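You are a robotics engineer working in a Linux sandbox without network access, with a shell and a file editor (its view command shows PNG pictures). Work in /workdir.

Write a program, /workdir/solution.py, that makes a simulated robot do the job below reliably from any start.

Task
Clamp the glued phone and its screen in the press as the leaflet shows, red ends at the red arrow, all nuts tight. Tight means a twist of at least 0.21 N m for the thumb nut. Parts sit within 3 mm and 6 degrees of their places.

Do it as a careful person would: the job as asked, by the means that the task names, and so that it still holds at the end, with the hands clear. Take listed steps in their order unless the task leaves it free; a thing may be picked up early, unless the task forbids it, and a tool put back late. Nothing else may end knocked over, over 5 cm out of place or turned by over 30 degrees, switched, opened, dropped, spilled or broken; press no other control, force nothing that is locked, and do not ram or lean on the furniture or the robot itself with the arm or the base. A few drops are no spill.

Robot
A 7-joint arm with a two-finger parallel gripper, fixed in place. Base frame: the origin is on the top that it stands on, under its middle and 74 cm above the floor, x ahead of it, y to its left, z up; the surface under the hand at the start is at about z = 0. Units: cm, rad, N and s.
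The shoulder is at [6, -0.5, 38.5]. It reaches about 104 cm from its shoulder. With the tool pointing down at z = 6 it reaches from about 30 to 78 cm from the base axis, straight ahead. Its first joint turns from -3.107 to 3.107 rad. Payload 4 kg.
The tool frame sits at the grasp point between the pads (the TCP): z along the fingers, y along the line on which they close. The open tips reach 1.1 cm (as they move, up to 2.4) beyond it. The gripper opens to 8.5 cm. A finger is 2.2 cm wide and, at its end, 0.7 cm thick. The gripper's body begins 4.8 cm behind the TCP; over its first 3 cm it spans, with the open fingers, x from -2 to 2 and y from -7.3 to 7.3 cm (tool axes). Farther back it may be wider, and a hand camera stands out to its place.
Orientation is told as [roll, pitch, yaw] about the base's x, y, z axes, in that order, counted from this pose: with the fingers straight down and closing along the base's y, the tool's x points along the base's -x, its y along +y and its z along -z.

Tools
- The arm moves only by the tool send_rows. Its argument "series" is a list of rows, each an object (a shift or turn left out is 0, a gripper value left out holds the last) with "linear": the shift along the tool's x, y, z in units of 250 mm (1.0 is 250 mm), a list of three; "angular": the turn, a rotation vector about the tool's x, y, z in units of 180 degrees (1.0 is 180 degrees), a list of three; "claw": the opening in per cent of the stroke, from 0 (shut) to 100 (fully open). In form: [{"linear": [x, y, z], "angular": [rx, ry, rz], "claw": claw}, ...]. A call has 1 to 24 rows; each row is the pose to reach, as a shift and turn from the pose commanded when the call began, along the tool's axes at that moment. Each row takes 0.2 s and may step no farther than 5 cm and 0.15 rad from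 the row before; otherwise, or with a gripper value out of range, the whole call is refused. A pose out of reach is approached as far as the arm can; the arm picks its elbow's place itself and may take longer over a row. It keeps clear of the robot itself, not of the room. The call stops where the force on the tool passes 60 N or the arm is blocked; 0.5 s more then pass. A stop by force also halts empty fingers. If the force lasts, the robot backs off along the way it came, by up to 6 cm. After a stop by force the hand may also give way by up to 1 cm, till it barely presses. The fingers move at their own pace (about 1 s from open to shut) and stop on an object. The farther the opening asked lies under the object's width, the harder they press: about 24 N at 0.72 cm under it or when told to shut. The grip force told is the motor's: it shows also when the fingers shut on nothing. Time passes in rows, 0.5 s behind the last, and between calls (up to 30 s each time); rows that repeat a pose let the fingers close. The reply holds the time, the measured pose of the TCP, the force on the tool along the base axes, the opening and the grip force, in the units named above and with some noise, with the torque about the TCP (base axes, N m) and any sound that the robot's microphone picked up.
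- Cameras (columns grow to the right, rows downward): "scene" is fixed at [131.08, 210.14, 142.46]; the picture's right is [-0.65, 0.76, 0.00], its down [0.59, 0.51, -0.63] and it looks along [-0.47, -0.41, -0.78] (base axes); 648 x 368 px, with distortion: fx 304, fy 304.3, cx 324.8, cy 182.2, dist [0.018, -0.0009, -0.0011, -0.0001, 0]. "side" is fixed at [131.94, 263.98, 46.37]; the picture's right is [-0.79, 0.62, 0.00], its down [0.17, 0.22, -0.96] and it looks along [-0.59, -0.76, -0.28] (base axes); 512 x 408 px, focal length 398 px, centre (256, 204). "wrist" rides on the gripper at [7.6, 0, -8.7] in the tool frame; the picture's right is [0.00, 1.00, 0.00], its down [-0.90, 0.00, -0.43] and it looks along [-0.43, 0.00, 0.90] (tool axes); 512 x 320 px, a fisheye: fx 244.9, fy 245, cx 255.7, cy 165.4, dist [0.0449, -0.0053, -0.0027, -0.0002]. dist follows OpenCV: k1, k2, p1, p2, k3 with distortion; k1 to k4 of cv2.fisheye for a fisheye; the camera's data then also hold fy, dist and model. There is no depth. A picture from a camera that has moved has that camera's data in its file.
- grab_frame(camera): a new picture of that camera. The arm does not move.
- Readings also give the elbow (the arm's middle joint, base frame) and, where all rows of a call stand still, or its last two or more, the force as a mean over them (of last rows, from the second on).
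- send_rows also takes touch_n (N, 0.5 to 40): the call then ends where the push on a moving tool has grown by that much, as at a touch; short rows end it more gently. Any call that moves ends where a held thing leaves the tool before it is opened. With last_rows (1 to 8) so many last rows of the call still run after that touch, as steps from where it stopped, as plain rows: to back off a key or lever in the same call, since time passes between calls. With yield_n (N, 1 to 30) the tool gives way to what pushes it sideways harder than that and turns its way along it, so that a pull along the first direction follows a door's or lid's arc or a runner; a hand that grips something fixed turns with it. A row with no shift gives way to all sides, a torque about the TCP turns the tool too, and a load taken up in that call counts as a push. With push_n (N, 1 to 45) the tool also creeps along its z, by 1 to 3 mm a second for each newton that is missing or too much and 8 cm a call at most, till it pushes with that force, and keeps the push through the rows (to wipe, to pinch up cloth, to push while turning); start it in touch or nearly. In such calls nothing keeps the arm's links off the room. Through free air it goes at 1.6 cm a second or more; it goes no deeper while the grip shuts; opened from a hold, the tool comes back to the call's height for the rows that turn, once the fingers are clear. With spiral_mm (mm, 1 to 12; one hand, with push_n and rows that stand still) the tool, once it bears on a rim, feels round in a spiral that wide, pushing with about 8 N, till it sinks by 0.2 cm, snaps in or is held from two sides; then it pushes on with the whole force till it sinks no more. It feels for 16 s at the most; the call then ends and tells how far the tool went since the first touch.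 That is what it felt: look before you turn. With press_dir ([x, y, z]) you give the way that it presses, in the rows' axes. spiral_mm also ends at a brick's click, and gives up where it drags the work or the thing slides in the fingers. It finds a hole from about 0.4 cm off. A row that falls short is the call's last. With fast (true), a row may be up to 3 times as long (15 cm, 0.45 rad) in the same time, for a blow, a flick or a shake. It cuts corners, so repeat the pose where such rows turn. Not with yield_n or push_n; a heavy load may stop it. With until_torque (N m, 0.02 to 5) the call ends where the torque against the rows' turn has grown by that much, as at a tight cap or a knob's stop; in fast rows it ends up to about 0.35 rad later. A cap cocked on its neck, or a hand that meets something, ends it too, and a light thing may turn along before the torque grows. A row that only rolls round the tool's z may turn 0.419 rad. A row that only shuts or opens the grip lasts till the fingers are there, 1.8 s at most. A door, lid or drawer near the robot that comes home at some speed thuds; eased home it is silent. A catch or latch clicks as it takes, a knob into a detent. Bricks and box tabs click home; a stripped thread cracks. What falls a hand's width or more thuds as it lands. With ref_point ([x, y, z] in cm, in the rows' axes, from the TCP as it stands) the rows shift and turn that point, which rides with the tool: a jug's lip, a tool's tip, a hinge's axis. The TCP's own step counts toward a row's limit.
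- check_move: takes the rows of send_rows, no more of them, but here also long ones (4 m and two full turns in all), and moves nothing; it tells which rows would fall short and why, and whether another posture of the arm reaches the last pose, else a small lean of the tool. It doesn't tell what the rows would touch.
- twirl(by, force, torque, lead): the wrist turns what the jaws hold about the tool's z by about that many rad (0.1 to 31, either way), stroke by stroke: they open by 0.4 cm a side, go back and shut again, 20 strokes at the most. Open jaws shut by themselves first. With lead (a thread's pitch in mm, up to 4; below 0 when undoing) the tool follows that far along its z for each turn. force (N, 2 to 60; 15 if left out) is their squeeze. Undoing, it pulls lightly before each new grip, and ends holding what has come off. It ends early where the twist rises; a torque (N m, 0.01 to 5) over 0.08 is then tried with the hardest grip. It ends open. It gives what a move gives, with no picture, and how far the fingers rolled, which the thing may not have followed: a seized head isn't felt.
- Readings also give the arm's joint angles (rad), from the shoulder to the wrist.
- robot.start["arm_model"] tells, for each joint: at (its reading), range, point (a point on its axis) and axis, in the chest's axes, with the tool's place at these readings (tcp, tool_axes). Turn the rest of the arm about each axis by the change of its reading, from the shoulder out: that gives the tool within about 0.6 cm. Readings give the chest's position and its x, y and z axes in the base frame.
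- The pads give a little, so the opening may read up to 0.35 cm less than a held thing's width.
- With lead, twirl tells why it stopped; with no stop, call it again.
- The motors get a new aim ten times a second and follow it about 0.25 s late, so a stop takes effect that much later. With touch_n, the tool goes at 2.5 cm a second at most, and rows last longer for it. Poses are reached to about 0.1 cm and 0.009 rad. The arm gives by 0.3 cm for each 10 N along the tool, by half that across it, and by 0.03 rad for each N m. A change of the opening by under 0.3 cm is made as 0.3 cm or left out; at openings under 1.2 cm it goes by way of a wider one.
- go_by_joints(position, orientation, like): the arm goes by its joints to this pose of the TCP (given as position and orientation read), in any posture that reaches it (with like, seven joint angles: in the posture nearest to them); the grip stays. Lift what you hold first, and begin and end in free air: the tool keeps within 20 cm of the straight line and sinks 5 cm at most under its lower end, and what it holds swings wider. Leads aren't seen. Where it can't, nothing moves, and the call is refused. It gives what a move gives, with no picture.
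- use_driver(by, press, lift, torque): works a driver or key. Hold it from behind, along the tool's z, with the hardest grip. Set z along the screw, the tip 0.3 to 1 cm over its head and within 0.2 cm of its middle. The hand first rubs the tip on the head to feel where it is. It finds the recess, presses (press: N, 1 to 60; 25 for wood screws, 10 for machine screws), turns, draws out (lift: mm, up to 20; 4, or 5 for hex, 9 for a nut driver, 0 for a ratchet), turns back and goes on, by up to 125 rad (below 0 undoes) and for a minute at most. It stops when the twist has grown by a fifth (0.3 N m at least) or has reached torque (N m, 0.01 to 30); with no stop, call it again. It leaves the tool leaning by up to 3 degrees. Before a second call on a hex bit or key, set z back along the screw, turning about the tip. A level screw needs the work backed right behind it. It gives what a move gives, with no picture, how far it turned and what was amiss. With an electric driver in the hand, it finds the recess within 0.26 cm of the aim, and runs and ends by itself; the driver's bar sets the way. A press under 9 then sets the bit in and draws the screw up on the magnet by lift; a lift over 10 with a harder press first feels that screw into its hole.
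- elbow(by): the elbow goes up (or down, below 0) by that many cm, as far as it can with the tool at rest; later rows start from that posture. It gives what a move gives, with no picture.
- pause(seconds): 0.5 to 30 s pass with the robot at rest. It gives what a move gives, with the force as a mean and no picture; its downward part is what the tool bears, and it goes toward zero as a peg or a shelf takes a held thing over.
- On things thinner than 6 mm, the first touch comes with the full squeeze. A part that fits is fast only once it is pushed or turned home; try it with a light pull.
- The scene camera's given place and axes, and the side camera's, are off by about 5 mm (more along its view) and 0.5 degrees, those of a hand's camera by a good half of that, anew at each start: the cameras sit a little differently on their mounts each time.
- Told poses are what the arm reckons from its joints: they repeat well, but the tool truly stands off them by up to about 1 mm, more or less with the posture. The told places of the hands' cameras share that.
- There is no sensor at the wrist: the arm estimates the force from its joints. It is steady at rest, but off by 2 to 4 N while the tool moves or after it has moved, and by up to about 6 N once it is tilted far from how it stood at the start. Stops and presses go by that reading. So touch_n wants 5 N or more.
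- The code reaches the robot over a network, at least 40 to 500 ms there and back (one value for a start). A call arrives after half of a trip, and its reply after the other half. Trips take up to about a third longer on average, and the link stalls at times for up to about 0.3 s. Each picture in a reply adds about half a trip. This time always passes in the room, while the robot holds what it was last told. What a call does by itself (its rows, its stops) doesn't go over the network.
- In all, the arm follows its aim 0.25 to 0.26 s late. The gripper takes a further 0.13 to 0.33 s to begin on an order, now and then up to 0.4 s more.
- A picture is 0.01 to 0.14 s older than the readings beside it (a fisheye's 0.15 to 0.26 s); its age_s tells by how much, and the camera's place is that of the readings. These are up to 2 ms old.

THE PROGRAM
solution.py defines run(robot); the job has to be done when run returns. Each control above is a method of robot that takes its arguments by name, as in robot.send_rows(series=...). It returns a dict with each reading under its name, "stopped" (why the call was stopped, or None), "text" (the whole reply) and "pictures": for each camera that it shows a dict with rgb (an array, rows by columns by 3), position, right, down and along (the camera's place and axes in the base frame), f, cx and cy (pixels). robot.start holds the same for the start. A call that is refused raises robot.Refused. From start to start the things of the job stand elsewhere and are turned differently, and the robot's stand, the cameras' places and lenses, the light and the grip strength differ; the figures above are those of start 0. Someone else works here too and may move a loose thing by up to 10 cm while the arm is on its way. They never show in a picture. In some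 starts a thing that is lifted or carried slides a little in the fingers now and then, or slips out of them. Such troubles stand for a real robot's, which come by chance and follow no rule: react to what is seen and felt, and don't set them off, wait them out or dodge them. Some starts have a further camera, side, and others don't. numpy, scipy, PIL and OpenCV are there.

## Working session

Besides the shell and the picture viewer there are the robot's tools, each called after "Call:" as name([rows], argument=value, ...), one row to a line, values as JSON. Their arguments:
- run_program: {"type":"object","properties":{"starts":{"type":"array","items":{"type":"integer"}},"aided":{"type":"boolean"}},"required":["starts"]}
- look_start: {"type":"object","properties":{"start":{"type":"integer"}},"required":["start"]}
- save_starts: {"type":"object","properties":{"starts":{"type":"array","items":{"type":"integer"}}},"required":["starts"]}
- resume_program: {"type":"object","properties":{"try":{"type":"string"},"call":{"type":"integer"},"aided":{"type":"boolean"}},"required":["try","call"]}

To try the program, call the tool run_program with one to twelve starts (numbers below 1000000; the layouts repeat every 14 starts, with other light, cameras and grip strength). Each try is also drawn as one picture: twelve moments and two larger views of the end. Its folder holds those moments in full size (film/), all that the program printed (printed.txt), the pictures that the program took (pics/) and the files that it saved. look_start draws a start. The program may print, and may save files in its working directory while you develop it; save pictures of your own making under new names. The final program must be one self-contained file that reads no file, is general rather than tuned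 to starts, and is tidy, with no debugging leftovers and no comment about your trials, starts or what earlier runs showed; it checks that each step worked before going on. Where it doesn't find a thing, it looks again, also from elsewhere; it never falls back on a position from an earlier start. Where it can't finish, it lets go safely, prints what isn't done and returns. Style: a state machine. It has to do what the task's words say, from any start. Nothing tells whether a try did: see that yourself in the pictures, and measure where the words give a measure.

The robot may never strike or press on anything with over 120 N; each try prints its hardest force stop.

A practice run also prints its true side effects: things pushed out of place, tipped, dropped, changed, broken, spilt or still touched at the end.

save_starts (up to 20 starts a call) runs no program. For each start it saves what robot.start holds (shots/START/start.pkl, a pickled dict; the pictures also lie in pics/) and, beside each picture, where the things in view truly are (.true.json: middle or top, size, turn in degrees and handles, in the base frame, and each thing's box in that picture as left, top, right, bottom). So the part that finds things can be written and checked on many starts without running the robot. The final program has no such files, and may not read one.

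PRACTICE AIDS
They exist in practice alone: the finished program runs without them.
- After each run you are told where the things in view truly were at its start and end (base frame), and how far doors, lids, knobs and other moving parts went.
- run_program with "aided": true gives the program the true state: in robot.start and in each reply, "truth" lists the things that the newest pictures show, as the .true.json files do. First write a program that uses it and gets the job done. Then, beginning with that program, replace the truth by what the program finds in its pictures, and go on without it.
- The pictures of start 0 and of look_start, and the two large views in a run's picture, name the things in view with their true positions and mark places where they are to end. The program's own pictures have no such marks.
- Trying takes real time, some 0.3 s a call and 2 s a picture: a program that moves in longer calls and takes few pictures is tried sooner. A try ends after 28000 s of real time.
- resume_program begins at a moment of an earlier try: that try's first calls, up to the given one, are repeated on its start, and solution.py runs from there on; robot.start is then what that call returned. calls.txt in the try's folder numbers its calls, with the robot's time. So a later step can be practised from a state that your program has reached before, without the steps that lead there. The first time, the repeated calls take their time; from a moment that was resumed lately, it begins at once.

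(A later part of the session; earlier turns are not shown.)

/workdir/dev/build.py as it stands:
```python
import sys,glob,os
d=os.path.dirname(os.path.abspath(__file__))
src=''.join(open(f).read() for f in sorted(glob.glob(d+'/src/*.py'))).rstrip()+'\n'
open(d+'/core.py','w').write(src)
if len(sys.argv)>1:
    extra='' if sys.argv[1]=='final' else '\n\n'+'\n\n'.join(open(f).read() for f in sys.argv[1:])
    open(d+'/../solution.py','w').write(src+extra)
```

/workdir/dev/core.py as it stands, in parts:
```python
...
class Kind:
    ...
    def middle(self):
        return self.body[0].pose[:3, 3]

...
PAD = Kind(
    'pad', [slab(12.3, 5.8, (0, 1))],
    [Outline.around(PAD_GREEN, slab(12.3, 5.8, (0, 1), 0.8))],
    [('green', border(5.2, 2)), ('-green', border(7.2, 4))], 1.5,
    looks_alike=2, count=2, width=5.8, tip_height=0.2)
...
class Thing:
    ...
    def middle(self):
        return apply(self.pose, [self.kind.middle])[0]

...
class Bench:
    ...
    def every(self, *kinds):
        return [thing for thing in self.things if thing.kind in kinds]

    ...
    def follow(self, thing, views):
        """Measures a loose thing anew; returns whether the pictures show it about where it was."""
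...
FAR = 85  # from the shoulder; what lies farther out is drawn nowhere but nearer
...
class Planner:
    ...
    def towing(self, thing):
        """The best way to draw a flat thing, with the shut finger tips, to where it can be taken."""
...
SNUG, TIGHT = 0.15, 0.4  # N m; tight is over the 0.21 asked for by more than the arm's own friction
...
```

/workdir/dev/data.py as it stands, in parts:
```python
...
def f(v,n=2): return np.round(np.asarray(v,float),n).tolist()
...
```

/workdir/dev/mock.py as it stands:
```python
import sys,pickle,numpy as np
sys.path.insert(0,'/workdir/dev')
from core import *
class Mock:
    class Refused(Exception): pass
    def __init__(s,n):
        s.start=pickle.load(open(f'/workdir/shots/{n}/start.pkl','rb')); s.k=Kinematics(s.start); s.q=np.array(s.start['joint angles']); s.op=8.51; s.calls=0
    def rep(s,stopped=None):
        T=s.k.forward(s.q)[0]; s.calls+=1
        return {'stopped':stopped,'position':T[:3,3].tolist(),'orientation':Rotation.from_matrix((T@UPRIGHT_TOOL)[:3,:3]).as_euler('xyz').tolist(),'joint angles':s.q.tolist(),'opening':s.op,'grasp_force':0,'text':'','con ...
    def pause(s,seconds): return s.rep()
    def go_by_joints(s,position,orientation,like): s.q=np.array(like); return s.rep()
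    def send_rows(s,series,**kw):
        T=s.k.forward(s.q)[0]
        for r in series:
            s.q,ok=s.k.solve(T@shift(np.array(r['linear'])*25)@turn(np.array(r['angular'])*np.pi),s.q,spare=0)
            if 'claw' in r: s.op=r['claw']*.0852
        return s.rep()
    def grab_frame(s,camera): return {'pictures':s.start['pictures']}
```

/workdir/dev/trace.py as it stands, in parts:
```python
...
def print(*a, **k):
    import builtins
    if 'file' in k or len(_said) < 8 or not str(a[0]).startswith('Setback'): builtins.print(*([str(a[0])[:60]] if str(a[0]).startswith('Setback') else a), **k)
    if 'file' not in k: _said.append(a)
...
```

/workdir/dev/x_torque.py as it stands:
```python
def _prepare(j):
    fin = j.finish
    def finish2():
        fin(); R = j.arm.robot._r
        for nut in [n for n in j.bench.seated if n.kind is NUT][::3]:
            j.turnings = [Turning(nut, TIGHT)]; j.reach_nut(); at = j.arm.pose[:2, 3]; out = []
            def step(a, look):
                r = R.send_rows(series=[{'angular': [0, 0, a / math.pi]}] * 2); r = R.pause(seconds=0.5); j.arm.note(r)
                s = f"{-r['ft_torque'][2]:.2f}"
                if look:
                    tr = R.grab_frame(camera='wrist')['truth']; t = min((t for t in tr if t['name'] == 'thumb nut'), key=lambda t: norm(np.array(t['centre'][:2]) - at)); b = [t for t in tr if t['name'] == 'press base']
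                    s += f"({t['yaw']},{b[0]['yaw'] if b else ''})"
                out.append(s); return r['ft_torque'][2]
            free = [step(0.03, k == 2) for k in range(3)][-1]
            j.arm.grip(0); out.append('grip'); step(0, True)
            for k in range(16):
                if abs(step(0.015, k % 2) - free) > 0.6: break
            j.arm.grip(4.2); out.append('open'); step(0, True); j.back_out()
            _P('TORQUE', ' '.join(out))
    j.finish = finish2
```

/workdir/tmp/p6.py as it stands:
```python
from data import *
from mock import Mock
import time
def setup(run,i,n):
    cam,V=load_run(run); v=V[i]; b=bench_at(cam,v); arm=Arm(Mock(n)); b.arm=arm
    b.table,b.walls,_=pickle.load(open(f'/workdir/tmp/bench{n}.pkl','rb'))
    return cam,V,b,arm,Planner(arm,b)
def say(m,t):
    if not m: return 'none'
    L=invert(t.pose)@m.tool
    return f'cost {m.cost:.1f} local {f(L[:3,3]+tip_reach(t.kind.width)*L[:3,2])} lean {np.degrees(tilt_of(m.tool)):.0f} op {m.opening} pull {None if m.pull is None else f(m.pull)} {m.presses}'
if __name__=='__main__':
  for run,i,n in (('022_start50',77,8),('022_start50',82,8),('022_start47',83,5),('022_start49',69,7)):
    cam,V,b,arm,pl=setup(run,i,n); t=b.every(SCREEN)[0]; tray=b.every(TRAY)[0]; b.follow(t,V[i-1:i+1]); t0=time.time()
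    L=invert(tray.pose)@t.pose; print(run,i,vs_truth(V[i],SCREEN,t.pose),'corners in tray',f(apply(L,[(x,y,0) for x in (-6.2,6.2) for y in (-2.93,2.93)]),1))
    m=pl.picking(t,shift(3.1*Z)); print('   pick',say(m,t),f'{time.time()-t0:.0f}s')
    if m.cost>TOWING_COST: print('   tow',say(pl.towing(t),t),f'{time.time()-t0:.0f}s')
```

```bash
cd /workdir && cat dev/data.py | head -70; cat tmp/t14.py; cat > tmp/q32.py <<'EOF'
import sys; sys.path.insert(0,'tmp')
from p6 import *
cam,V,b,arm,pl=setup('029_start95',82,11); t=max(b.every(PAD),key=lambda t:t.middle[0])
for k in range(2):
    t0=time.time(); m=pl.towing(t); print(f(m.tool[:3,3]),say(m,t),time.time()-t0); b.follow(t,V[82:83])
EOF
./py tmp/q32.py
```

```text
import sys,os,pickle,glob,numpy as np,cv2
sys.path.insert(0,'/workdir/dev')
from core import *
def load_survey(path):
    log=pickle.load(open(path,'rb')); cam=Camera(log[0]['picture'],log[0]['tool'])
    views=[View(cam,e['picture'],e['tool'],e['opening']) for e in log]; cam.balance(views[:4])
    truth=[]
    for e in log:
        tr=e.get('truth') or []
        for t in tr:
            if not any(o['name']==t['name'] and np.hypot(*(np.array(o['centre'][:2])-t['centre'][:2]))<1.0 for o in truth): truth.append(t)
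    return cam,views,truth
def sheet(ims,nc,path='/workdir/tmp/a.png'):
    ims=[np.clip(i,0,255).astype(np.uint8) for i in ims]; ims=[np.dstack([i]*3) if i.ndim==2 else i for i in ims]
    h=max(i.shape[0] for i in ims); w=max(i.shape[1] for i in ims)
    ims=[np.pad(i,((0,h-i.shape[0]),(0,w-i.shape[1]),(0,0))) for i in ims]
    while len(ims)%nc: ims.append(np.zeros_like(ims[0]))
    cv2.imwrite(path,np.vstack([np.hstack(ims[k:k+nc]) for k in range(0,len(ims),nc)])[...,::-1])
def load_close(folder,names,opening=8.5):
    views=[];cam=None;truth=[]
    for n in names:
        d=pickle.load(open(f'/workdir/runs/{folder}/{n}.pkl','rb')); p=d['pictures']['wrist']; op=opening
        if os.path.exists(f'/workdir/runs/{folder}/{n}_r.pkl'): op=pickle.load(open(f'/workdir/runs/{folder}/{n}_r.pkl','rb'))['opening']
        if cam is None:
            st=pickle.load(open(f'/workdir/shots/{folder.split("start")[1]}/start.pkl','rb')); T=shift(st['position'])@turn(Rotation.from_euler('xyz',st['orientation']).as_rotvec())@UPRIGHT_TOOL
            cam=Camera(st['pictures']['wrist'],T)
        v=View(cam,p,told_place(p)@invert(cam.mount),op); v.truth=d.get('truth'); views.append(v)
    cam.balance(views)
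    return cam,views
def draw(view,items,zoom=1,centre=None,half=None):
    im=np.clip(view.colours*160,0,255).astype(np.uint8); o=np.zeros(2)
    if centre is not None:
        p=view.pixels(np.array(centre,float)); h=int(245/norm(centre-view.eye[:3,3])*half); o=np.round(p)-h
        im=cv2.warpAffine(im,np.float32([[1,0,-o[0]],[0,1,-o[1]]]),(2*h,2*h)); zoom=zoom/(2*h)
    im=cv2.resize(im,None,fx=zoom,fy=zoom,interpolation=cv2.INTER_CUBIC)
    for outlines,pose in items:
        for ol in outlines:
            for q in view.pixels(ol.moved(pose).trace(view.eye[:3,3])[0]): cv2.circle(im,tuple(((q-o+.5)*zoom*4-2).astype(int).tolist()),3,(255,0,255),-1,cv2.LINE_AA,2)
    return im
def true_pose(t):
    return level(*t['centre'][:2],t['centre'][2]-t['size'][2]/2,math.radians(t['yaw']))
def rectify(view,pose,hx,hy,z,res):
    ax,ay=np.arange(-hx,hx,res)+res/2,np.arange(-hy,hy,res)+res/2
    return np.ascontiguousarray(sample(view.colours,view.pixels(apply(pose,grid(ax,ay,[z])))).reshape(len(ax),-1,3).transpose(1,0,2)[::-1]*160)
KINDS={k.name+'_back'*(k is SCREEN_BACK):k for k in FIXTURES+PARTS}; KINDS['nut2']=copy.copy(NUT)
def load_run(name):
    d=pickle.load(open(sorted(glob.glob(f'/workdir/runs/{name}*/views.pkl'),key=len)[0],'rb')); L=d['views']; cam=Camera(L[0]['picture'],L[0]['tool']); cam.correction=L[-1]['correction']; cam.gain=L[-1]['gain']; views=[]
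    for e in L:
        v=View(cam,e['picture'],e['tool'],e['opening']); v.e=e; v.things=[Thing(KINDS[k],p) for k,p in e['things']]; v.seated=[Thing(KINDS[k],p) for k,p in e['seated']]
        v.held=e['held'] and Thing(KINDS[e['held'][0]],e['held'][1]); v.part=e['part'] and Thing(KINDS[e['part'][0]],e['part'][1]); v.state=e['state']; v.truth=e['truth']; views.append(v)
    return cam,views
def show(v,size=384,half=None):
    if v.held: t=Thing(v.held.kind,v.tool@v.held.pose)
    elif v.state=='take' or not v.seated and v.part: t=v.part
    else: t=[t for t in v.things if t.kind is BASE][0]
    items=[(t.kind.outlines,t.pose)]+[(BASE.outlines,b.pose) for b in v.things if b.kind is BASE and b is not t]
    return draw(v,items,size,t.middle,half or norm(t.kind.body[0].extent)+2)
NAMES = {'base': 'press base', 'peg': 'stop peg', 'pad': 'silicone pad', 'phone': 'glued phone', 'screen': 'new screen', 'plate': 'clear press plate', 'bush': 'spring bush', 'nut': 'thumb nut'}
HT = dict(base=8.2, peg=3.8, pad=1, phone=.7, screen=.25, plate=3.8, bush=1.4, nut=1.5)
def f(v,n=2): return np.round(np.asarray(v,float),n).tolist()
def vs_truth(v,kind,pose):
    ts=[t for t in v.truth or [] if t['name']==NAMES.get(kind.name)]
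    if not ts: return f'tilt {math.degrees(tilt_of(pose)):.1f} z {pose[2,3]:.2f}'
    c=apply(pose,[[0,0,HT[kind.name]/2]])[0]; t=min(ts,key=lambda t:norm(c-t['centre']))
    return f"err {f(c-t['centre'])} yaw {0 if kind.is_round else (math.degrees(yaw_of(pose))-t['yaw']+90)%180-90:.1f} tilt {math.degrees(tilt_of(pose)):.1f}/{t['tilt']} z {pose[2,3]:.2f}"
def bench_at(cam,v):
    b=Bench.__new__(Bench); b.camera=cam; b.things=[Thing(t.kind,t.pose) for t in v.things]; b.seated=v.seated; b.held=v.held and Thing(v.held.kind,v.held.pose); b.walls=[]; b.table=Solid.span((-40,110),(-80,90),(0,0)); return b
from data import *
from mock import Mock
import time,sys
K=KINDS
for n in eval(sys.argv[1]):
    arm=Arm(Mock(n)); b=Bench(arm); b.table,b.walls,th=pickle.load(open(f'/workdir/tmp/bench{n}.pkl','rb')); b.things=[Thing(K[k],p) for k,p in th]; pl=Planner(arm,b); t0=time.time(); out=[]
    for t in b.things:
        if t.kind in FLATS: t.pose=t.resting(b.every(TRAY))
    for st in leaflet_steps():
        kind,seat=st.kind,st.seat
        if not b.every(kind): continue
        t=min(b.every(kind),key=lambda t:abs(np.hypot(t.pose[0,3]-6,t.pose[1,3])-48))
        if len(sys.argv)<3 or kind in FLATS:
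          for rep in range(3):
            m=pl.picking(t,seat); r=np.hypot(t.pose[0,3]-6,t.pose[1,3])
            if m.tool is None:
                t1=time.time(); m=pl.towing(t) if kind in FLATS else m
                if m.tool is None: out.append(f'{kind.name} r{r:.0f} NOPICK'); break
                spot_=apply(invert(t.pose),[m.tool[:3,3]+2.39*m.tool[:3,2]])[0]; spot_[1]=np.clip(spot_[1],-2.9,2.9)
                out.append(f'{kind.name} at {f(t.middle,1)} yaw {np.degrees(yaw_of(t.pose)):.0f} tilt {np.degrees(tilt_of(t.pose)):.0f} {["hook","tow"][m.presses]} {f(spot_,1)} by {f(m.pull,1)} l{np.degrees(tilt_of(m.tool)):.0f} ({time.time()-t1:.0f}s)')
                t.pose=t.towed(spot_,m.pull)[-1]; t.pose=t.resting(b.every(TRAY))
            else:
                held=Thing(kind,invert(m.tool)@t.pose); s=pl.seating(held,seat,t); o=''
                if s.cost>10: o=' park' if np.isfinite(pl.parking(held,seat).cost) else ' NOPARK'
                if o or m.cost>3 or rep or kind is NUT and tilt_of(m.tool)>.01: out.append(f'{kind.name} r{r:.0f} l{np.degrees(tilt_of(m.tool)):.0f} c{m.cost:.0f}{o}')
                break
        b.things.remove(t); b.seated.append(Thing(kind,seat@shift(Z*(-1.1 if kind is NUT else 0))))
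    print('L',n,'; '.join(out),f'{time.time()-t0:.0f}s',flush=True)
[97.43, 32.03, 2.96] cost 7.6 local [-0.03, -6.01, 1.45] lean 60 op 0 pull [-8.83, -5.1, 0.0] False 13.432684183120728
[96.74, 31.09, 3.26] cost 7.6 local [-0.04, -5.02, 1.44] lean 60 op 0 pull [-7.97, -4.6, 0.0] False 12.058649778366089
```

```bash
cd /workdir && nproc && (for r in "range(0,4)" "range(4,8)" "range(8,11)" "range(11,14)"; do ./py tmp/t14.py "$r" flats > tmp/t14_$(echo $r | tr -dc 0-9).txt 2>&1 & done; wait; cat tmp/t14_04.txt tmp/t14_48.txt tmp/t14_811.txt tmp/t14_1114.txt | cut -c1-400)
```

```text
2
L 0  4s
L 1 pad at [77.2, 49.1, 1.4] yaw 144 tilt 8 hook [3.9, -2.9, 0.9] by [-2.9, -4.9, 0.0] l36 (30s); pad r84 l22 c2 34s
L 2 screen at [90.8, 41.8, 0.9] yaw 53 tilt 7 tow [-3.8, -0.2, 1.0] by [-3.9, -2.2, 0.0] l36 (11s); screen r90 l36 c4 14s
L 3  2s
L 4 phone r24 l24 c13 park; screen at [-4.9, 23.5, 1.3] yaw -0 tilt 0 tow [4.4, -0.5, 0.7] by [-4.5, 0.0, 0.0] l24 (97s); screen r28 l24 c13 park 111s
L 5  2s
L 6 phone r20 l36 c7; screen r24 l36 c15 park 5s
L 7  3s
L 8 phone at [5.9, 24.9, 1.6] yaw -7 tilt 0 tow [-2.4, -1.0, 0.9] by [4.5, 0.0, 0.0] l12 (103s); phone r26 l12 c13 park; screen r38 l16 c14 park 116s
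L 9 screen r88 l36 c3; pad at [81.8, 40.1, 1.4] yaw 102 tilt 8 hook [-4.6, -2.9, 0.9] by [-5.7, 0.0, 0.0] l36 (8s); pad r84 l36 c2 14s
L 10 phone r16 l24 c11 park 5s
L 11 screen r89 l36 c3; pad at [95.5, 27.6, 1.2] yaw 143 tilt 6 hook [-0.3, -2.9, 1.2] by [-8.0, -4.6, 0.0] l60 (27s); pad r85 l30 c3 31s
L 12  3s
L 13 screen r32 l12 c4 6s
```

```bash
cd /workdir && python3 dev/build.py dev/trace.py dev/x_torque.py
```

```text
(no output)
```

Call:
run_program(starts=[98,99,100,101,102,103,104,105,106,107,108,109], aided=true)

```text
start 98: the program ran to its end; ended at 3132 s after 1017 calls; force stops 0; side effects: none; picture: runs/030_start98/film.png
truly, at the start (base frame, cm): press base middle [42.2, 27.0, 4.1], turned 155.0 degrees; silicone pad middle [77.2, 18.4, 0.5], turned -71.0 degrees; glued phone middle [63.9, 40.1, 1.6], turned -144.0 degrees; new screen middle [76.4, 49.1, 1.3], turned -144.0 degrees; silicone pad middle [59.8, 8.4, 0.5], turned -173.0 degrees; clear press plate middle [44.6, -15.0, 1.9], turned -143.0 degrees; stop peg middle [27.4, -3.6, 1.9], turned -179.0 degrees; stop peg middle [58.7, -7.5, 1.9], turned -164.0 degrees; stop peg middle [32.8, 19.2, 1.9], turned -171.0 degrees; stop peg middle [61.5, 21.9, 1.9], turned -136.0 degrees; stop peg middle [32.6, -7.8, 1.9], turned 136.0 degrees; spring bush middle [31.5, -24.8, 0.7], turned 8.0 degrees; spring bush middle [28.7, 10.7, 0.7], turned -165.0 degrees; spring bush middle [21.4, -2.2, 0.7], turned 137.0 degrees; spring bush middle [28.8, -15.8, 0.7], turned -162.0 degrees; thumb nut middle [70.5, 12.8, 0.8], turned 120.0 degrees
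truly, at the end (base frame, cm): press base middle [42.2, 27.0, 4.1], turned 155.0 degrees; silicone pad middle [42.1, 27.1, 3.9], turned -25.0 degrees; glued phone middle [42.2, 27.0, 2.8], turned 155.0 degrees; new screen middle [42.1, 27.2, 3.2], turned 154.0 degrees; silicone pad middle [42.3, 27.0, 1.9], turned 155.0 degrees; clear press plate middle [42.2, 27.1, 6.3], turned -25.0 degrees; stop peg middle [40.1, 32.1, 2.3], turned 98.0 degrees; stop peg middle [48.5, 24.1, 2.3], turned 156.0 degrees; stop peg middle [47.4, 28.7, 2.3], turned -60.0 degrees; stop peg middle [35.8, 30.0, 2.3], turned -99.0 degrees; stop peg middle [44.2, 22.0, 2.3], turned 52.0 degrees; spring bush middle [52.2, 27.4, 6.0], turned 132.0 degrees; spring bush middle [48.4, 19.2, 6.0], turned -130.0 degrees; spring bush middle [35.9, 34.9, 6.1], turned -127.0 degrees; spring bush middle [32.1, 26.8, 6.1], turned 145.0 degrees; thumb nut middle [35.9, 34.9, 7.5], turned 122.0 degrees
Done: the press is assembled and all four nuts are tight.

start 99: the program ran to its end; ended at 2666 s after 989 calls; force stops 0; side effects: gp nut2 is still touched; picture: runs/030_start99/film.png
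truly, at the start (base frame, cm): press base middle [47.6, 22.7, 4.1], turned -135.0 degrees; silicone pad middle [77.2, 49.1, 1.4], turned -36.0 degrees; glued phone middle [54.4, 51.7, 1.6], turned -149.0 degrees; new screen middle [67.7, 59.5, 1.3], turned -149.0 degrees; silicone pad middle [64.0, 37.3, 1.1], turned -100.0 degrees; clear press plate middle [35.2, -11.5, 1.9], turned -39.0 degrees; stop peg middle [37.2, 42.0, 1.9], turned 144.0 degrees; stop peg middle [36.0, 28.2, 1.9], turned -3.0 degrees; stop peg middle [40.4, 31.3, 1.9], turned 126.0 degrees; stop peg middle [35.9, 2.8, 1.9], turned 49.0 degrees; stop peg middle [15.2, 8.2, 1.9], turned -96.0 degrees; spring bush middle [32.3, 34.5, 0.7], turned -113.0 degrees; spring bush middle [26.4, 19.6, 0.7], turned -129.0 degrees; spring bush middle [56.4, 5.4, 0.7], turned 132.0 degrees; spring bush middle [23.9, 1.3, 0.7], turned 22.0 degrees; thumb nut middle [69.8, 16.2, 0.8], turned 85.0 degrees
truly, at the end (base frame, cm): press base middle [47.6, 22.7, 4.1], turned -135.0 degrees; silicone pad middle [47.6, 22.9, 3.9], turned 44.0 degrees; glued phone middle [47.6, 22.9, 2.8], turned -135.0 degrees; new screen middle [47.6, 22.8, 3.2], turned -136.0 degrees; silicone pad middle [47.7, 22.7, 1.9], turned -135.0 degrees; clear press plate middle [47.5, 22.7, 6.3], turned 45.0 degrees; stop peg middle [42.7, 17.8, 2.3], turned 68.0 degrees; stop peg middle [47.4, 17.2, 2.3], turned -48.0 degrees; stop peg middle [47.8, 28.2, 2.3], turned 118.0 degrees; stop peg middle [52.6, 27.6, 2.3], turned -129.0 degrees; stop peg middle [53.1, 22.9, 2.3], turned -102.0 degrees; stop peg middle [42.1, 22.6, 2.3], turned 160.0 degrees; spring bush middle [44.3, 13.1, 6.1], turned -68.0 degrees; spring bush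 middle [57.2, 25.8, 6.1], turned -131.0 degrees; spring bush middle [50.8, 32.2, 6.1], turned -47.0 degrees; spring bush middle [38.0, 19.5, 6.1], turned 88.0 degrees
Setback: the base is not where it was.
Done: the press is assembled and all four nuts are tight.
lf.give_up()
            ~~~~~^^
  File "solution.py", line 2328, in finish2
    if abs(step(0.015, k % 2) - free) > 0.6: break
           ~~~~^^^^^^^^^^^^^^
  File "solution.py", line 2322, in step
    tr = R.grab_frame(camera='wrist')['truth']; t = min((t for t in tr if t['name'] == 'thumb nut'), key=lambda t: norm(np.array(t['centre'][:2]) - at)); b = [t for t in tr if t['name'] == 'press base']
                                                    ~~~^^^^^^^^^^^^^^^^^^^^^^^^^^^^^^^^^^^^^^^^^^^^^^^^^^^^^^^^^^^^^^^^^^^^^^^^^^^^^^^^^^^^^^^^^^^^^^^^^
ValueError: min() iterable argument is empty

start 100: the program ran to its end; ended at 2921 s after 1019 calls; force stops 0; side effects: none; picture: runs/030_start100/film.png
truly, at the start (base frame, cm): press base middle [53.4, 17.2, 4.1], turned -133.0 degrees; silicone pad middle [81.6, 19.8, 0.5], turned 63.0 degrees; glued phone middle [64.7, 38.3, 1.6], turned -148.0 degrees; new screen middle [91.0, 42.0, 0.9], turned 53.0 degrees; silicone pad middle [69.4, 30.7, 1.7], turned -148.0 degrees; clear press plate middle [28.3, -19.1, 1.9], turned -130.0 degrees; stop peg middle [48.6, 26.5, 1.9], turned -142.0 degrees; stop peg middle [25.8, -1.4, 1.9], turned -145.0 degrees; stop peg middle [64.7, -0.6, 1.9], turned 50.0 degrees; stop peg middle [55.6, 4.7, 1.9], turned 124.0 degrees; stop peg middle [44.0, -12.0, 1.9], turned 77.0 degrees; stop peg middle [45.6, 0.5, 1.9], turned 163.0 degrees; spring bush middle [67.9, 1.2, 0.7], turned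 -127.0 degrees; spring bush middle [14.1, -6.8, 0.7], turned 62.0 degrees; spring bush middle [39.0, 16.8, 0.7], turned 30.0 degrees; spring bush middle [53.1, -9.9, 0.7], turned -106.0 degrees
truly, at the end (base frame, cm): press base middle [53.4, 17.2, 4.1], turned -134.0 degrees; silicone pad middle [53.4, 17.2, 3.9], turned -134.0 degrees; glued phone middle [53.5, 17.1, 2.8], turned -133.0 degrees; new screen middle [53.3, 17.2, 3.2], turned -135.0 degrees; silicone pad middle [53.4, 17.2, 1.9], turned -133.0 degrees; clear press plate middle [53.3, 17.2, 6.3], turned 46.0 degrees; stop peg middle [48.6, 12.1, 2.3], turned 38.0 degrees; stop peg middle [47.9, 16.9, 2.3], turned -114.0 degrees; stop peg middle [53.4, 22.7, 2.3], turned -177.0 degrees; spring bush middle [62.9, 20.6, 6.0], turned -173.0 degrees; spring bush middle [43.9, 13.8, 6.1], turned 111.0 degrees; spring bush middle [50.4, 7.6, 6.1], turned -2.0 degrees; spring bush middle [56.3, 26.8, 6.0], turned -69.0 degrees; thumb nut middle [43.9, 13.7, 7.5], turned -141.0 degrees; thumb nut middle [50.4, 7.5, 7.5], turned 29.0 degrees; thumb nut middle [62.8, 20.6, 7.5], turned 164.0 degrees
Done: the press is assembled and all four nuts are tight.

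start 101: the program ran to its end; ended at 2576 s after 902 calls; force stops 0; side effects: none; picture: runs/030_start101/film.png
truly, at the start (base frame, cm): press base middle [37.0, 27.0, 4.1], turned 0.0 degrees; silicone pad middle [-0.2, 43.4, 1.5], turned -128.0 degrees; glued phone middle [20.8, 9.3, 0.4], turned 4.0 degrees; new screen middle [-0.2, 30.6, 1.3], turned 2.0 degrees; silicone pad middle [16.9, 42.1, 1.7], turned -168.0 degrees; clear press plate middle [69.8, 43.2, 1.9], turned 83.0 degrees; stop peg middle [75.6, 14.3, 1.9], turned 89.0 degrees; stop peg middle [35.2, 15.3, 1.9], turned 84.0 degrees; stop peg middle [60.1, 38.7, 1.9], turned -124.0 degrees; stop peg middle [71.5, 22.1, 1.9], turned -144.0 degrees; stop peg middle [76.7, 18.1, 1.9], turned -102.0 degrees; stop peg middle [50.2, 16.3, 1.9], turned 117.0 degrees; spring bush middle [54.4, 6.9, 0.7], turned -15.0 degrees; spring bush middle [69.5, 27.5, 0.7], turned 14.0 degrees; spring bush middle [49.5, 36.4, 0.7], turned 107.0 degrees; spring bush middle [41.2, 13.7, 0.7], turned 14.0 degrees
truly, at the end (base frame, cm): press base middle [37.0, 27.0, 4.1], turned 0.0 degrees; silicone pad middle [37.0, 27.0, 1.9], turned 0.0 degrees; new screen middle [37.1, 27.0, 3.2], turned 0.0 degrees; silicone pad middle [37.1, 27.0, 3.9], turned -180.0 degrees; clear press plate middle [37.1, 27.0, 6.3], turned -180.0 degrees; stop peg middle [33.0, 30.8, 2.3], turned 0.0 degrees; stop peg middle [44.0, 27.0, 2.3], turned 53.0 degrees; stop peg middle [33.0, 23.3, 2.3], turned 86.0 degrees; stop peg middle [41.0, 30.8, 2.3], turned 171.0 degrees; stop peg middle [41.0, 23.3, 2.3], turned 169.0 degrees; stop peg middle [30.0, 27.0, 2.3], turned 119.0 degrees; spring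 bush middle [28.0, 22.5, 6.1], turned -68.0 degrees; spring bush middle [46.0, 22.6, 6.1], turned 76.0 degrees; spring bush middle [46.0, 31.5, 6.1], turned 97.0 degrees; spring bush middle [28.0, 31.5, 6.1], turned 142.0 degrees; thumb nut middle [46.0, 31.5, 7.5], turned -171.0 degrees
Done: the press is assembled and all four nuts are tight.
ive_up()
            ~~~~~^^
  File "solution.py", line 2325, in finish2
    free = [step(0.03, k == 2) for k in range(3)][-1]
            ~~~~^^^^^^^^^^^^^^
  File "solution.py", line 2322, in step
    tr = R.grab_frame(camera='wrist')['truth']; t = min((t for t in tr if t['name'] == 'thumb nut'), key=lambda t: norm(np.array(t['centre'][:2]) - at)); b = [t for t in tr if t['name'] == 'press base']
                                                    ~~~^^^^^^^^^^^^^^^^^^^^^^^^^^^^^^^^^^^^^^^^^^^^^^^^^^^^^^^^^^^^^^^^^^^^^^^^^^^^^^^^^^^^^^^^^^^^^^^^^
ValueError: min() iterable argument is empty

start 102: the program ran to its end; ended at 3100 s after 1039 calls; force stops 0; side effects: gp nut0 is still touched; picture: runs/030_start102/film.png
truly, at the start (base frame, cm): press base middle [31.2, 18.4, 4.1], turned -127.0 degrees; silicone pad middle [-3.9, 47.0, 0.5], turned 62.0 degrees; glued phone middle [10.7, 23.5, 1.6], turned 0.0 degrees; new screen middle [-4.7, 23.5, 1.3], turned 0.0 degrees; silicone pad middle [10.8, 39.7, 1.2], turned -54.0 degrees; clear press plate middle [69.5, 43.3, 1.9], turned -28.0 degrees; stop peg middle [77.3, 24.3, 1.9], turned -154.0 degrees; stop peg middle [43.1, 41.3, 1.9], turned -154.0 degrees; stop peg middle [36.1, 46.5, 1.9], turned 106.0 degrees; stop peg middle [49.7, 16.3, 1.9], turned 23.0 degrees; spring bush middle [54.1, 0.9, 0.7], turned -39.0 degrees;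 spring bush middle [51.4, 32.0, 0.7], turned 133.0 degrees; spring bush middle [67.5, 24.6, 0.7], turned 36.0 degrees; spring bush middle [62.7, 26.6, 0.7], turned -37.0 degrees; thumb nut middle [17.3, 46.2, 0.8], turned -46.0 degrees; thumb nut middle [27.9, 37.1, 0.8], turned 161.0 degrees
truly, at the end (base frame, cm): press base middle [32.9, 21.8, 4.1], turned -127.0 degrees; silicone pad middle [32.8, 21.8, 1.9], turned 53.0 degrees; glued phone middle [33.0, 21.9, 2.8], turned -128.0 degrees; new screen middle [33.0, 21.9, 3.2], turned -128.0 degrees; silicone pad middle [32.9, 21.8, 3.9], turned -128.0 degrees; clear press plate middle [32.9, 21.9, 6.3], turned -127.0 degrees; stop peg middle [27.5, 20.8, 2.3], turned 65.0 degrees; stop peg middle [32.3, 27.2, 2.3], turned 155.0 degrees; stop peg middle [38.3, 22.7, 2.3], turned -108.0 degrees; stop peg middle [28.7, 16.2, 2.3], turned -139.0 degrees; stop peg middle [33.5, 16.3, 2.3], turned 60.0 degrees; stop peg middle [37.2, 27.4, 2.3], turned -71.0 degrees; spring bush middle [34.8, 31.7, 6.1], turned -106.0 degrees; spring bush middle [31.1, 12.0, 6.1], turned -19.0 degrees; spring bush middle [23.9, 17.4, 6.1], turned 27.0 degrees; spring bush middle [41.9, 26.3, 6.1], turned 105.0 degrees
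Done: the press is assembled and all four nuts are tight.
lf.give_up()
            ~~~~~^^
  File "solution.py", line 2328, in finish2
    if abs(step(0.015, k % 2) - free) > 0.6: break
           ~~~~^^^^^^^^^^^^^^
  File "solution.py", line 2322, in step
    tr = R.grab_frame(camera='wrist')['truth']; t = min((t for t in tr if t['name'] == 'thumb nut'), key=lambda t: norm(np.array(t['centre'][:2]) - at)); b = [t for t in tr if t['name'] == 'press base']
                                                    ~~~^^^^^^^^^^^^^^^^^^^^^^^^^^^^^^^^^^^^^^^^^^^^^^^^^^^^^^^^^^^^^^^^^^^^^^^^^^^^^^^^^^^^^^^^^^^^^^^^^
ValueError: min() iterable argument is empty

start 103: the program ran to its end; ended at 2594 s after 980 calls; force stops 0; side effects: none; picture: runs/030_start103/film.png
truly, at the start (base frame, cm): press base middle [38.2, 5.4, 4.1], turned -32.0 degrees; silicone pad middle [58.9, 22.8, 1.7], turned 42.0 degrees; glued phone middle [41.1, 29.0, 1.0], turned -28.0 degrees; new screen middle [58.8, 36.3, 1.3], turned -130.0 degrees; silicone pad middle [70.6, 11.6, 0.5], turned 163.0 degrees; clear press plate middle [25.8, -31.9, 1.9], turned -143.0 degrees; stop peg middle [33.7, -13.8, 1.9], turned 69.0 degrees; stop peg middle [13.9, -6.8, 1.9], turned 38.0 degrees; stop peg middle [16.0, -26.9, 1.9], turned -174.0 degrees; stop peg middle [20.3, 8.0, 1.9], turned 67.0 degrees; stop peg middle [12.2, -32.1, 1.9], turned -46.0 degrees; stop peg middle [49.5, -16.7, 1.9], turned -15.0 degrees; spring bush middle [38.3, -11.3, 0.7], turned -110.0 degrees; spring bush middle [39.2, -25.0, 0.7], turned -38.0 degrees; thumb nut middle [52.7, -3.6, 0.8], turned 115.0 degrees; thumb nut middle [56.0, -8.2, 0.8], turned 9.0 degrees
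truly, at the end (base frame, cm): press base middle [41.5, 6.5, 4.1], turned -28.0 degrees; silicone pad middle [41.6, 6.5, 1.9], turned -27.0 degrees; glued phone middle [41.5, 6.6, 2.8], turned -28.0 degrees; new screen middle [41.6, 6.5, 3.2], turned -26.0 degrees; silicone pad middle [41.7, 6.5, 3.9], turned -26.0 degrees; clear press plate middle [41.6, 6.4, 6.3], turned -28.0 degrees; stop peg middle [36.2, 5.1, 2.3], turned 6.0 degrees; stop peg middle [43.3, 1.4, 2.3], turned 73.0 degrees; stop peg middle [46.8, 8.0, 2.3], turned 120.0 degrees; stop peg middle [39.7, 11.7, 2.3], turned 53.0 degrees; stop peg middle [47.7, 3.3, 2.3], turned 172.0 degrees; stop peg middle [35.4, 9.8, 2.3], turned 3.0 degrees; spring bush middle [51.6, 6.3, 6.1], turned 114.0 degrees; spring bush middle [35.7, 14.7, 6.1], turned 141.0 degrees; spring bush middle [31.5, 6.7, 6.0], turned 26.0 degrees; spring bush middle [47.4, -1.7, 6.1], turned 34.0 degrees
Done: the press is assembled and all four nuts are tight.
ive_up()
            ~~~~~^^
  File "solution.py", line 2325, in finish2
    free = [step(0.03, k == 2) for k in range(3)][-1]
            ~~~~^^^^^^^^^^^^^^
  File "solution.py", line 2322, in step
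    tr = R.grab_frame(camera='wrist')['truth']; t = min((t for t in tr if t['name'] == 'thumb nut'), key=lambda t: norm(np.array(t['centre'][:2]) - at)); b = [t for t in tr if t['name'] == 'press base']
                                                    ~~~^^^^^^^^^^^^^^^^^^^^^^^^^^^^^^^^^^^^^^^^^^^^^^^^^^^^^^^^^^^^^^^^^^^^^^^^^^^^^^^^^^^^^^^^^^^^^^^^^
ValueError: min() iterable argument is empty

start 104: the program ran to its end; ended at 2920 s after 1017 calls; force stops 0; side effects: none; picture: runs/030_start104/film.png
truly, at the start (base frame, cm): press base middle [37.5, -2.0, 4.1], turned -148.0 degrees; silicone pad middle [22.9, 32.1, 1.4], turned 8.0 degrees; glued phone middle [22.4, 11.3, 1.6], turned -51.0 degrees; new screen middle [12.7, 23.2, 1.3], turned -51.0 degrees; silicone pad middle [36.7, 23.7, 0.8], turned -164.0 degrees; clear press plate middle [70.7, -12.5, 1.9], turned -50.0 degrees; stop peg middle [51.5, -7.4, 1.9], turned 123.0 degrees; stop peg middle [29.3, -20.9, 1.9], turned -1.0 degrees; stop peg middle [43.5, -15.7, 1.9], turned -10.0 degrees; stop peg middle [45.0, -32.3, 1.9], turned -9.0 degrees; stop peg middle [42.6, -22.7, 1.9], turned 56.0 degrees; stop peg middle [34.3, -19.6, 1.9], turned -5.0 degrees; spring bush middle [63.3, -27.3, 0.7], turned -73.0 degrees; spring bush middle [67.9, -36.6, 0.7], turned 65.0 degrees; spring bush middle [59.8, -15.5, 0.7], turned 42.0 degrees; spring bush middle [66.4, -31.9, 0.7], turned -170.0 degrees
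truly, at the end (base frame, cm): press base middle [40.9, -5.3, 4.1], turned -148.0 degrees; silicone pad middle [40.8, -5.4, 3.9], turned -147.0 degrees; glued phone middle [40.8, -5.4, 2.8], turned -149.0 degrees; new screen middle [40.8, -5.4, 3.2], turned -147.0 degrees; silicone pad middle [40.9, -5.4, 1.9], turned -149.0 degrees; clear press plate middle [40.9, -5.3, 6.3], turned 31.0 degrees; stop peg middle [46.8, -1.7, 2.3], turned -25.0 degrees; stop peg middle [35.5, -4.3, 2.3], turned -28.0 degrees; stop peg middle [39.5, -10.6, 2.3], turned 69.0 degrees; stop peg middle [34.9, -9.0, 2.3], turned 65.0 degrees; stop peg middle [42.3, -0.1, 2.3], turned 163.0 degrees; stop peg middle [46.2, -6.4, 2.3], turned 24.0 degrees; spring bush middle [35.5, -13.8, 6.1], turned 141.0 degrees; spring bush middle [30.8, -6.1, 6.1], turned 39.0 degrees; spring bush middle [46.2, 3.2, 6.0], turned 25.0 degrees; spring bush middle [50.9, -4.5, 6.1], turned 56.0 degrees
Done: the press is assembled and all four nuts are tight.
ive_up()
            ~~~~~^^
  File "solution.py", line 2325, in finish2
    free = [step(0.03, k == 2) for k in range(3)][-1]
            ~~~~^^^^^^^^^^^^^^
  File "solution.py", line 2322, in step
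    tr = R.grab_frame(camera='wrist')['truth']; t = min((t for t in tr if t['name'] == 'thumb nut'), key=lambda t: norm(np.array(t['centre'][:2]) - at)); b = [t for t in tr if t['name'] == 'press base']
                                                    ~~~^^^^^^^^^^^^^^^^^^^^^^^^^^^^^^^^^^^^^^^^^^^^^^^^^^^^^^^^^^^^^^^^^^^^^^^^^^^^^^^^^^^^^^^^^^^^^^^^^
ValueError: min() iterable argument is empty

start 105: the program ran to its end; ended at 3027 s after 1124 calls; force stops 0; side effects: none; picture: runs/030_start105/film.png
truly, at the start (base frame, cm): press base middle [35.9, 13.8, 4.1], turned -100.0 degrees; silicone pad middle [-1.2, 40.9, 1.3], turned 99.0 degrees; glued phone middle [13.7, 32.0, 1.6], turned -79.0 degrees; new screen middle [-11.7, 35.8, 1.0], turned -21.0 degrees; silicone pad middle [45.7, 45.8, 0.5], turned -162.0 degrees; clear press plate middle [68.2, 35.4, 1.9], turned -2.0 degrees; stop peg middle [28.6, 32.2, 1.9], turned 153.0 degrees; stop peg middle [37.4, 31.4, 1.9], turned -73.0 degrees; stop peg middle [62.9, 55.1, 1.9], turned 154.0 degrees; stop peg middle [41.8, 38.3, 1.9], turned 174.0 degrees; stop peg middle [24.4, 35.2, 1.9], turned -40.0 degrees; stop peg middle [47.1, 15.7, 1.9], turned -122.0 degrees; spring bush middle [71.6, 22.5, 0.7], turned 63.0 degrees; spring bush middle [54.7, 13.5, 0.7], turned -7.0 degrees; spring bush middle [77.8, 2.9, 0.7], turned -170.0 degrees; spring bush middle [47.2, 26.4, 0.7], turned 113.0 degrees
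truly, at the end (base frame, cm): press base middle [38.1, 15.0, 4.1], turned -100.0 degrees; silicone pad middle [38.1, 15.0, 1.9], turned 81.0 degrees; glued phone middle [38.0, 15.1, 2.8], turned -99.0 degrees; new screen middle [38.0, 15.1, 3.2], turned -100.0 degrees; silicone pad middle [38.0, 15.1, 3.9], turned 80.0 degrees; clear press plate middle [38.2, 15.1, 6.3], turned 80.0 degrees; stop peg middle [42.4, 18.3, 2.3], turned -173.0 degrees; stop peg middle [39.3, 21.9, 2.3], turned -86.0 degrees; stop peg middle [33.7, 11.8, 2.3], turned -21.0 degrees; stop peg middle [36.9, 8.1, 2.3], turned 77.0 degrees; stop peg middle [41.1, 10.5, 2.3], turned -22.0 degrees; stop peg middle [35.0, 19.6, 2.3], turned 92.0 degrees; spring bush middle [44.1, 23.2, 6.0], turned -31.0 degrees; spring bush middle [41.1, 5.4, 6.0], turned -20.0 degrees; spring bush middle [32.1, 6.9, 6.1], turned 171.0 degrees; spring bush middle [35.2, 24.6, 6.0], turned 95.0 degrees
Setback: stopped in row 7: the held thing left the tool; the
Setback: the held thing left the tool; the commanded pose is
Setback: the pad is not where it was.
Done: the press is assembled and all four nuts are tight.
ive_up()
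            ~~~~~^^
  File "solution.py", line 2325, in finish2
    free = [step(0.03, k == 2) for k in range(3)][-1]
            ~~~~^^^^^^^^^^^^^^
  File "solution.py", line 2322, in step
    tr = R.grab_frame(camera='wrist')['truth']; t = min((t for t in tr if t['name'] == 'thumb nut'), key=lambda t: norm(np.array(t['centre'][:2]) - at)); b = [t for t in tr if t['name'] == 'press base']
                                                    ~~~^^^^^^^^^^^^^^^^^^^^^^^^^^^^^^^^^^^^^^^^^^^^^^^^^^^^^^^^^^^^^^^^^^^^^^^^^^^^^^^^^^^^^^^^^^^^^^^^^
ValueError: min() iterable argument is empty

start 106: the program ran to its end; ended at 2676 s after 1092 calls; force stops 0; side effects: none; picture: runs/030_start106/film.png
truly, at the start (base frame, cm): press base middle [30.7, 28.5, 4.1], turned 2.0 degrees; silicone pad middle [23.6, 1.5, 0.5], turned 113.0 degrees; glued phone middle [6.0, 25.0, 1.6], turned -6.0 degrees; new screen middle [-12.1, 33.2, 1.3], turned -6.0 degrees; silicone pad middle [-0.8, 42.6, 1.1], turned 83.0 degrees; clear press plate middle [71.8, 45.8, 1.9], turned -165.0 degrees; stop peg middle [76.3, 8.5, 1.9], turned 158.0 degrees; stop peg middle [74.1, 18.6, 1.9], turned 146.0 degrees; stop peg middle [51.2, 41.6, 1.9], turned 67.0 degrees; stop peg middle [21.5, 13.5, 1.9], turned -73.0 degrees; stop peg middle [73.9, 32.5, 1.9], turned 107.0 degrees; stop peg middle [35.2, 17.4, 1.9], turned 166.0 degrees; spring bush middle [54.4, 0.5, 0.7], turned -51.0 degrees; spring bush middle [63.8, 13.5, 0.7], turned -122.0 degrees; spring bush middle [55.1, 43.7, 0.7], turned -58.0 degrees; spring bush middle [68.8, 17.3, 0.7], turned -147.0 degrees
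truly, at the end (base frame, cm): press base middle [30.7, 28.5, 4.1], turned 2.0 degrees; silicone pad middle [30.8, 28.6, 3.9], turned -178.0 degrees; glued phone middle [30.7, 28.5, 2.8], turned 2.0 degrees; new screen middle [30.8, 28.4, 3.2], turned 2.0 degrees; silicone pad middle [30.8, 28.5, 1.9], turned 2.0 degrees; clear press plate middle [30.8, 28.5, 6.3], turned 2.0 degrees; stop peg middle [26.8, 24.6, 2.3], turned 59.0 degrees; stop peg middle [23.7, 28.3, 2.3], turned 145.0 degrees; stop peg middle [34.9, 24.9, 2.3], turned -162.0 degrees; stop peg middle [26.6, 32.1, 2.3], turned -25.0 degrees; stop peg middle [37.7, 28.8, 2.3], turned -162.0 degrees; spring bush middle [22.0, 23.7, 6.0], turned -94.0 degrees; spring bush middle [39.6, 33.3, 6.1], turned 151.0 degrees; spring bush middle [39.9, 24.3, 6.1], turned 137.0 degrees; spring bush middle [21.7, 32.7, 6.1], turned -176.0 degrees; thumb nut middle [39.6, 33.3, 7.5], turned -108.0 degrees
Done: the press is assembled and all four nuts are tight.

start 107: the program ran to its end; ended at 2923 s after 949 calls; force stops 0; side effects: none; picture: runs/030_start107/film.png
truly, at the start (base frame, cm): press base middle [41.7, 29.1, 4.1], turned -17.0 degrees; silicone pad middle [81.9, 40.0, 1.4], turned 104.0 degrees; glued phone middle [60.5, 34.1, 1.2], turned -60.0 degrees; new screen middle [76.1, 52.4, 1.3], turned -151.0 degrees; silicone pad middle [63.0, -2.9, 0.5], turned -127.0 degrees; clear press plate middle [42.0, -12.6, 1.9], turned -135.0 degrees; stop peg middle [34.4, 14.2, 1.9], turned 49.0 degrees; stop peg middle [51.3, 13.0, 1.9], turned 115.0 degrees; stop peg middle [56.5, -12.5, 1.9], turned 84.0 degrees; stop peg middle [51.8, -15.4, 1.9], turned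 1.0 degrees; stop peg middle [19.6, 12.5, 1.9], turned 67.0 degrees; stop peg middle [24.0, 10.9, 1.9], turned -51.0 degrees; spring bush middle [27.5, -22.2, 0.7], turned 120.0 degrees; spring bush middle [29.4, -6.5, 0.7], turned -172.0 degrees; spring bush middle [54.5, 10.5, 0.7], turned 3.0 degrees; spring bush middle [17.4, -0.5, 0.7], turned 150.0 degrees
truly, at the end (base frame, cm): press base middle [41.7, 29.1, 4.1], turned -17.0 degrees; silicone pad middle [41.7, 29.1, 3.9], turned 163.0 degrees; glued phone middle [41.6, 29.2, 2.8], turned -17.0 degrees; new screen middle [41.8, 29.2, 3.2], turned -18.0 degrees; silicone pad middle [41.7, 29.1, 1.9], turned 163.0 degrees; clear press plate middle [41.8, 29.2, 6.3], turned -17.0 degrees; stop peg middle [46.6, 31.5, 2.3], turned -12.0 degrees; stop peg middle [48.4, 27.1, 2.3], turned 67.0 degrees; stop peg middle [36.8, 26.8, 2.3], turned 21.0 degrees; stop peg middle [35.0, 31.2, 2.3], turned 151.0 degrees; stop peg middle [44.4, 24.4, 2.3], turned 5.0 degrees; stop peg middle [39.0, 33.9, 2.3], turned 97.0 degrees; spring bush middle [51.6, 30.8, 6.1], turned 95.0 degrees; spring bush middle [34.5, 36.1, 6.1], turned 172.0 degrees; spring bush middle [31.8, 27.5, 6.1], turned 15.0 degrees; spring bush middle [48.9, 22.2, 6.1], turned -101.0 degrees
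Setback: stopped in row 8: the held thing left the tool; the
Done: the press is assembled and all four nuts are tight.
ive_up()
            ~~~~~^^
  File "solution.py", line 2325, in finish2
    free = [step(0.03, k == 2) for k in range(3)][-1]
            ~~~~^^^^^^^^^^^^^^
  File "solution.py", line 2322, in step
    tr = R.grab_frame(camera='wrist')['truth']; t = min((t for t in tr if t['name'] == 'thumb nut'), key=lambda t: norm(np.array(t['centre'][:2]) - at)); b = [t for t in tr if t['name'] == 'press base']
                                                    ~~~^^^^^^^^^^^^^^^^^^^^^^^^^^^^^^^^^^^^^^^^^^^^^^^^^^^^^^^^^^^^^^^^^^^^^^^^^^^^^^^^^^^^^^^^^^^^^^^^^
ValueError: min() iterable argument is empty

start 108: the program ran to its end; ended at 2646 s after 913 calls; force stops 0; side effects: none; picture: runs/030_start108/film.png
truly, at the start (base frame, cm): press base middle [31.6, 25.9, 4.1], turned 3.0 degrees; silicone pad middle [-15.8, 46.8, 1.2], turned 151.0 degrees; glued phone middle [15.9, 11.9, 0.4], turned 5.0 degrees; new screen middle [-9.1, 31.9, 1.3], turned -9.0 degrees; silicone pad middle [3.8, 45.7, 1.2], turned -97.0 degrees; clear press plate middle [60.5, 39.1, 1.9], turned 7.0 degrees; stop peg middle [67.4, 17.2, 1.9], turned 173.0 degrees; stop peg middle [51.9, 5.7, 1.9], turned -117.0 degrees; stop peg middle [32.6, 38.2, 1.9], turned -78.0 degrees; stop peg middle [25.9, 7.3, 1.9], turned -164.0 degrees; stop peg middle [44.0, 6.5, 1.9], turned 19.0 degrees; spring bush middle [42.2, 10.7, 0.7], turned 75.0 degrees; spring bush middle [71.2, 15.8, 0.7], turned 86.0 degrees; spring bush middle [72.0, 27.2, 0.7], turned -140.0 degrees; spring bush middle [77.5, 32.9, 0.7], turned 30.0 degrees; thumb nut middle [25.8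, 40.8, 0.8], turned 56.0 degrees
truly, at the end (base frame, cm): press base middle [31.5, 25.9, 4.1], turned 3.0 degrees; silicone pad middle [31.4, 26.0, 3.9], turned -177.0 degrees; glued phone middle [31.4, 26.0, 2.8], turned 3.0 degrees; new screen middle [31.6, 26.0, 3.2], turned 3.0 degrees; silicone pad middle [31.6, 26.0, 1.9], turned -177.0 degrees; clear press plate middle [31.6, 26.0, 6.3], turned 2.0 degrees; stop peg middle [27.4, 29.5, 2.3], turned -170.0 degrees; stop peg middle [38.5, 26.3, 2.3], turned -54.0 degrees; stop peg middle [24.5, 25.6, 2.3], turned 14.0 degrees; stop peg middle [27.8, 22.1, 2.3], turned 142.0 degrees; stop peg middle [35.7, 22.4, 2.3], turned 124.0 degrees; stop peg middle [35.3, 29.9, 2.3], turned 37.0 degrees; spring bush middle [22.8, 21.1, 6.0], turned 92.0 degrees; spring bush middle [22.4, 30.1, 6.1], turned 146.0 degrees; spring bush middle [40.8, 21.9, 6.1], turned -49.0 degrees; thumb nut middle [40.3, 30.9, 7.5], turned -14.0 degrees
Done: the press is assembled and all four nuts are tight.
ive_up()
            ~~~~~^^
  File "solution.py", line 2325, in finish2
    free = [step(0.03, k == 2) for k in range(3)][-1]
            ~~~~^^^^^^^^^^^^^^
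  File "solution.py", line 2322, in step
    tr = R.grab_frame(camera='wrist')['truth']; t = min((t for t in tr if t['name'] == 'thumb nut'), key=lambda t: norm(np.array(t['centre'][:2]) - at)); b = [t for t in tr if t['name'] == 'press base']
                                                    ~~~^^^^^^^^^^^^^^^^^^^^^^^^^^^^^^^^^^^^^^^^^^^^^^^^^^^^^^^^^^^^^^^^^^^^^^^^^^^^^^^^^^^^^^^^^^^^^^^^^
ValueError: min() iterable argument is empty

start 109: the program ran to its end; ended at 3054 s after 1008 calls; force stops 0; side effects: none; picture: runs/030_start109/film.png
truly, at the start (base frame, cm): press base middle [49.4, 15.6, 4.1], turned -139.0 degrees; silicone pad middle [95.3, 27.7, 1.2], turned 142.0 degrees; glued phone middle [56.0, 38.4, 0.4], turned 23.0 degrees; new screen middle [85.3, 40.1, 1.3], turned -146.0 degrees; silicone pad middle [70.3, 25.2, 1.7], turned 125.0 degrees; clear press plate middle [37.7, -23.6, 1.9], turned 51.0 degrees; stop peg middle [65.2, 4.7, 1.9], turned -15.0 degrees; stop peg middle [27.3, -18.6, 1.9], turned 68.0 degrees; stop peg middle [67.5, 1.9, 1.9], turned 18.0 degrees; stop peg middle [37.9, 18.5, 1.9], turned 98.0 degrees; stop peg middle [43.9, -9.7, 1.9], turned 40.0 degrees; stop peg middle [24.7, -21.2, 1.9], turned -102.0 degrees; spring bush middle [29.2, 18.1, 0.7], turned -43.0 degrees; spring bush middle [55.4, -10.8, 0.7], turned -51.0 degrees; spring bush middle [24.8, -3.4, 0.7], turned 83.0 degrees; spring bush middle [17.5, -4.6, 0.7], turned -179.0 degrees
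truly, at the end (base frame, cm): press base middle [49.4, 15.6, 4.1], turned -139.0 degrees; silicone pad middle [49.4, 15.7, 3.9], turned 41.0 degrees; glued phone middle [49.4, 15.7, 2.8], turned -138.0 degrees; new screen middle [49.4, 15.6, 3.2], turned -138.0 degrees; silicone pad middle [49.4, 15.7, 1.9], turned -138.0 degrees; clear press plate middle [49.4, 15.7, 6.3], turned -139.0 degrees; stop peg middle [49.9, 21.1, 2.3], turned -63.0 degrees; stop peg middle [54.8, 15.5, 2.3], turned 125.0 degrees; stop peg middle [48.8, 10.2, 2.3], turned -166.0 degrees; stop peg middle [44.2, 11.0, 2.3], turned -11.0 degrees; stop peg middle [54.6, 20.3, 2.3], turned -142.0 degrees; stop peg middle [43.9, 15.8, 2.3], turned -165.0 degrees; spring bush middle [45.7, 6.3, 6.1], turned -152.0 degrees; spring bush middle [53.2, 24.9, 6.0], turned 119.0 degrees; spring bush middle [59.2, 18.2, 6.1], turned -10.0 degrees; spring bush middle [39.6, 13.1, 6.1], turned -78.0 degrees
Done: the press is assembled and all four nuts are tight.
ive_up()
            ~~~~~^^
  File "solution.py", line 2325, in finish2
    free = [step(0.03, k == 2) for k in range(3)][-1]
            ~~~~^^^^^^^^^^^^^^
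  File "solution.py", line 2322, in step
    tr = R.grab_frame(camera='wrist')['truth']; t = min((t for t in tr if t['name'] == 'thumb nut'), key=lambda t: norm(np.array(t['centre'][:2]) - at)); b = [t for t in tr if t['name'] == 'press base']
                                                    ~~~^^^^^^^^^^^^^^^^^^^^^^^^^^^^^^^^^^^^^^^^^^^^^^^^^^^^^^^^^^^^^^^^^^^^^^^^^^^^^^^^^^^^^^^^^^^^^^^^^
ValueError: min() iterable argument is empty
```

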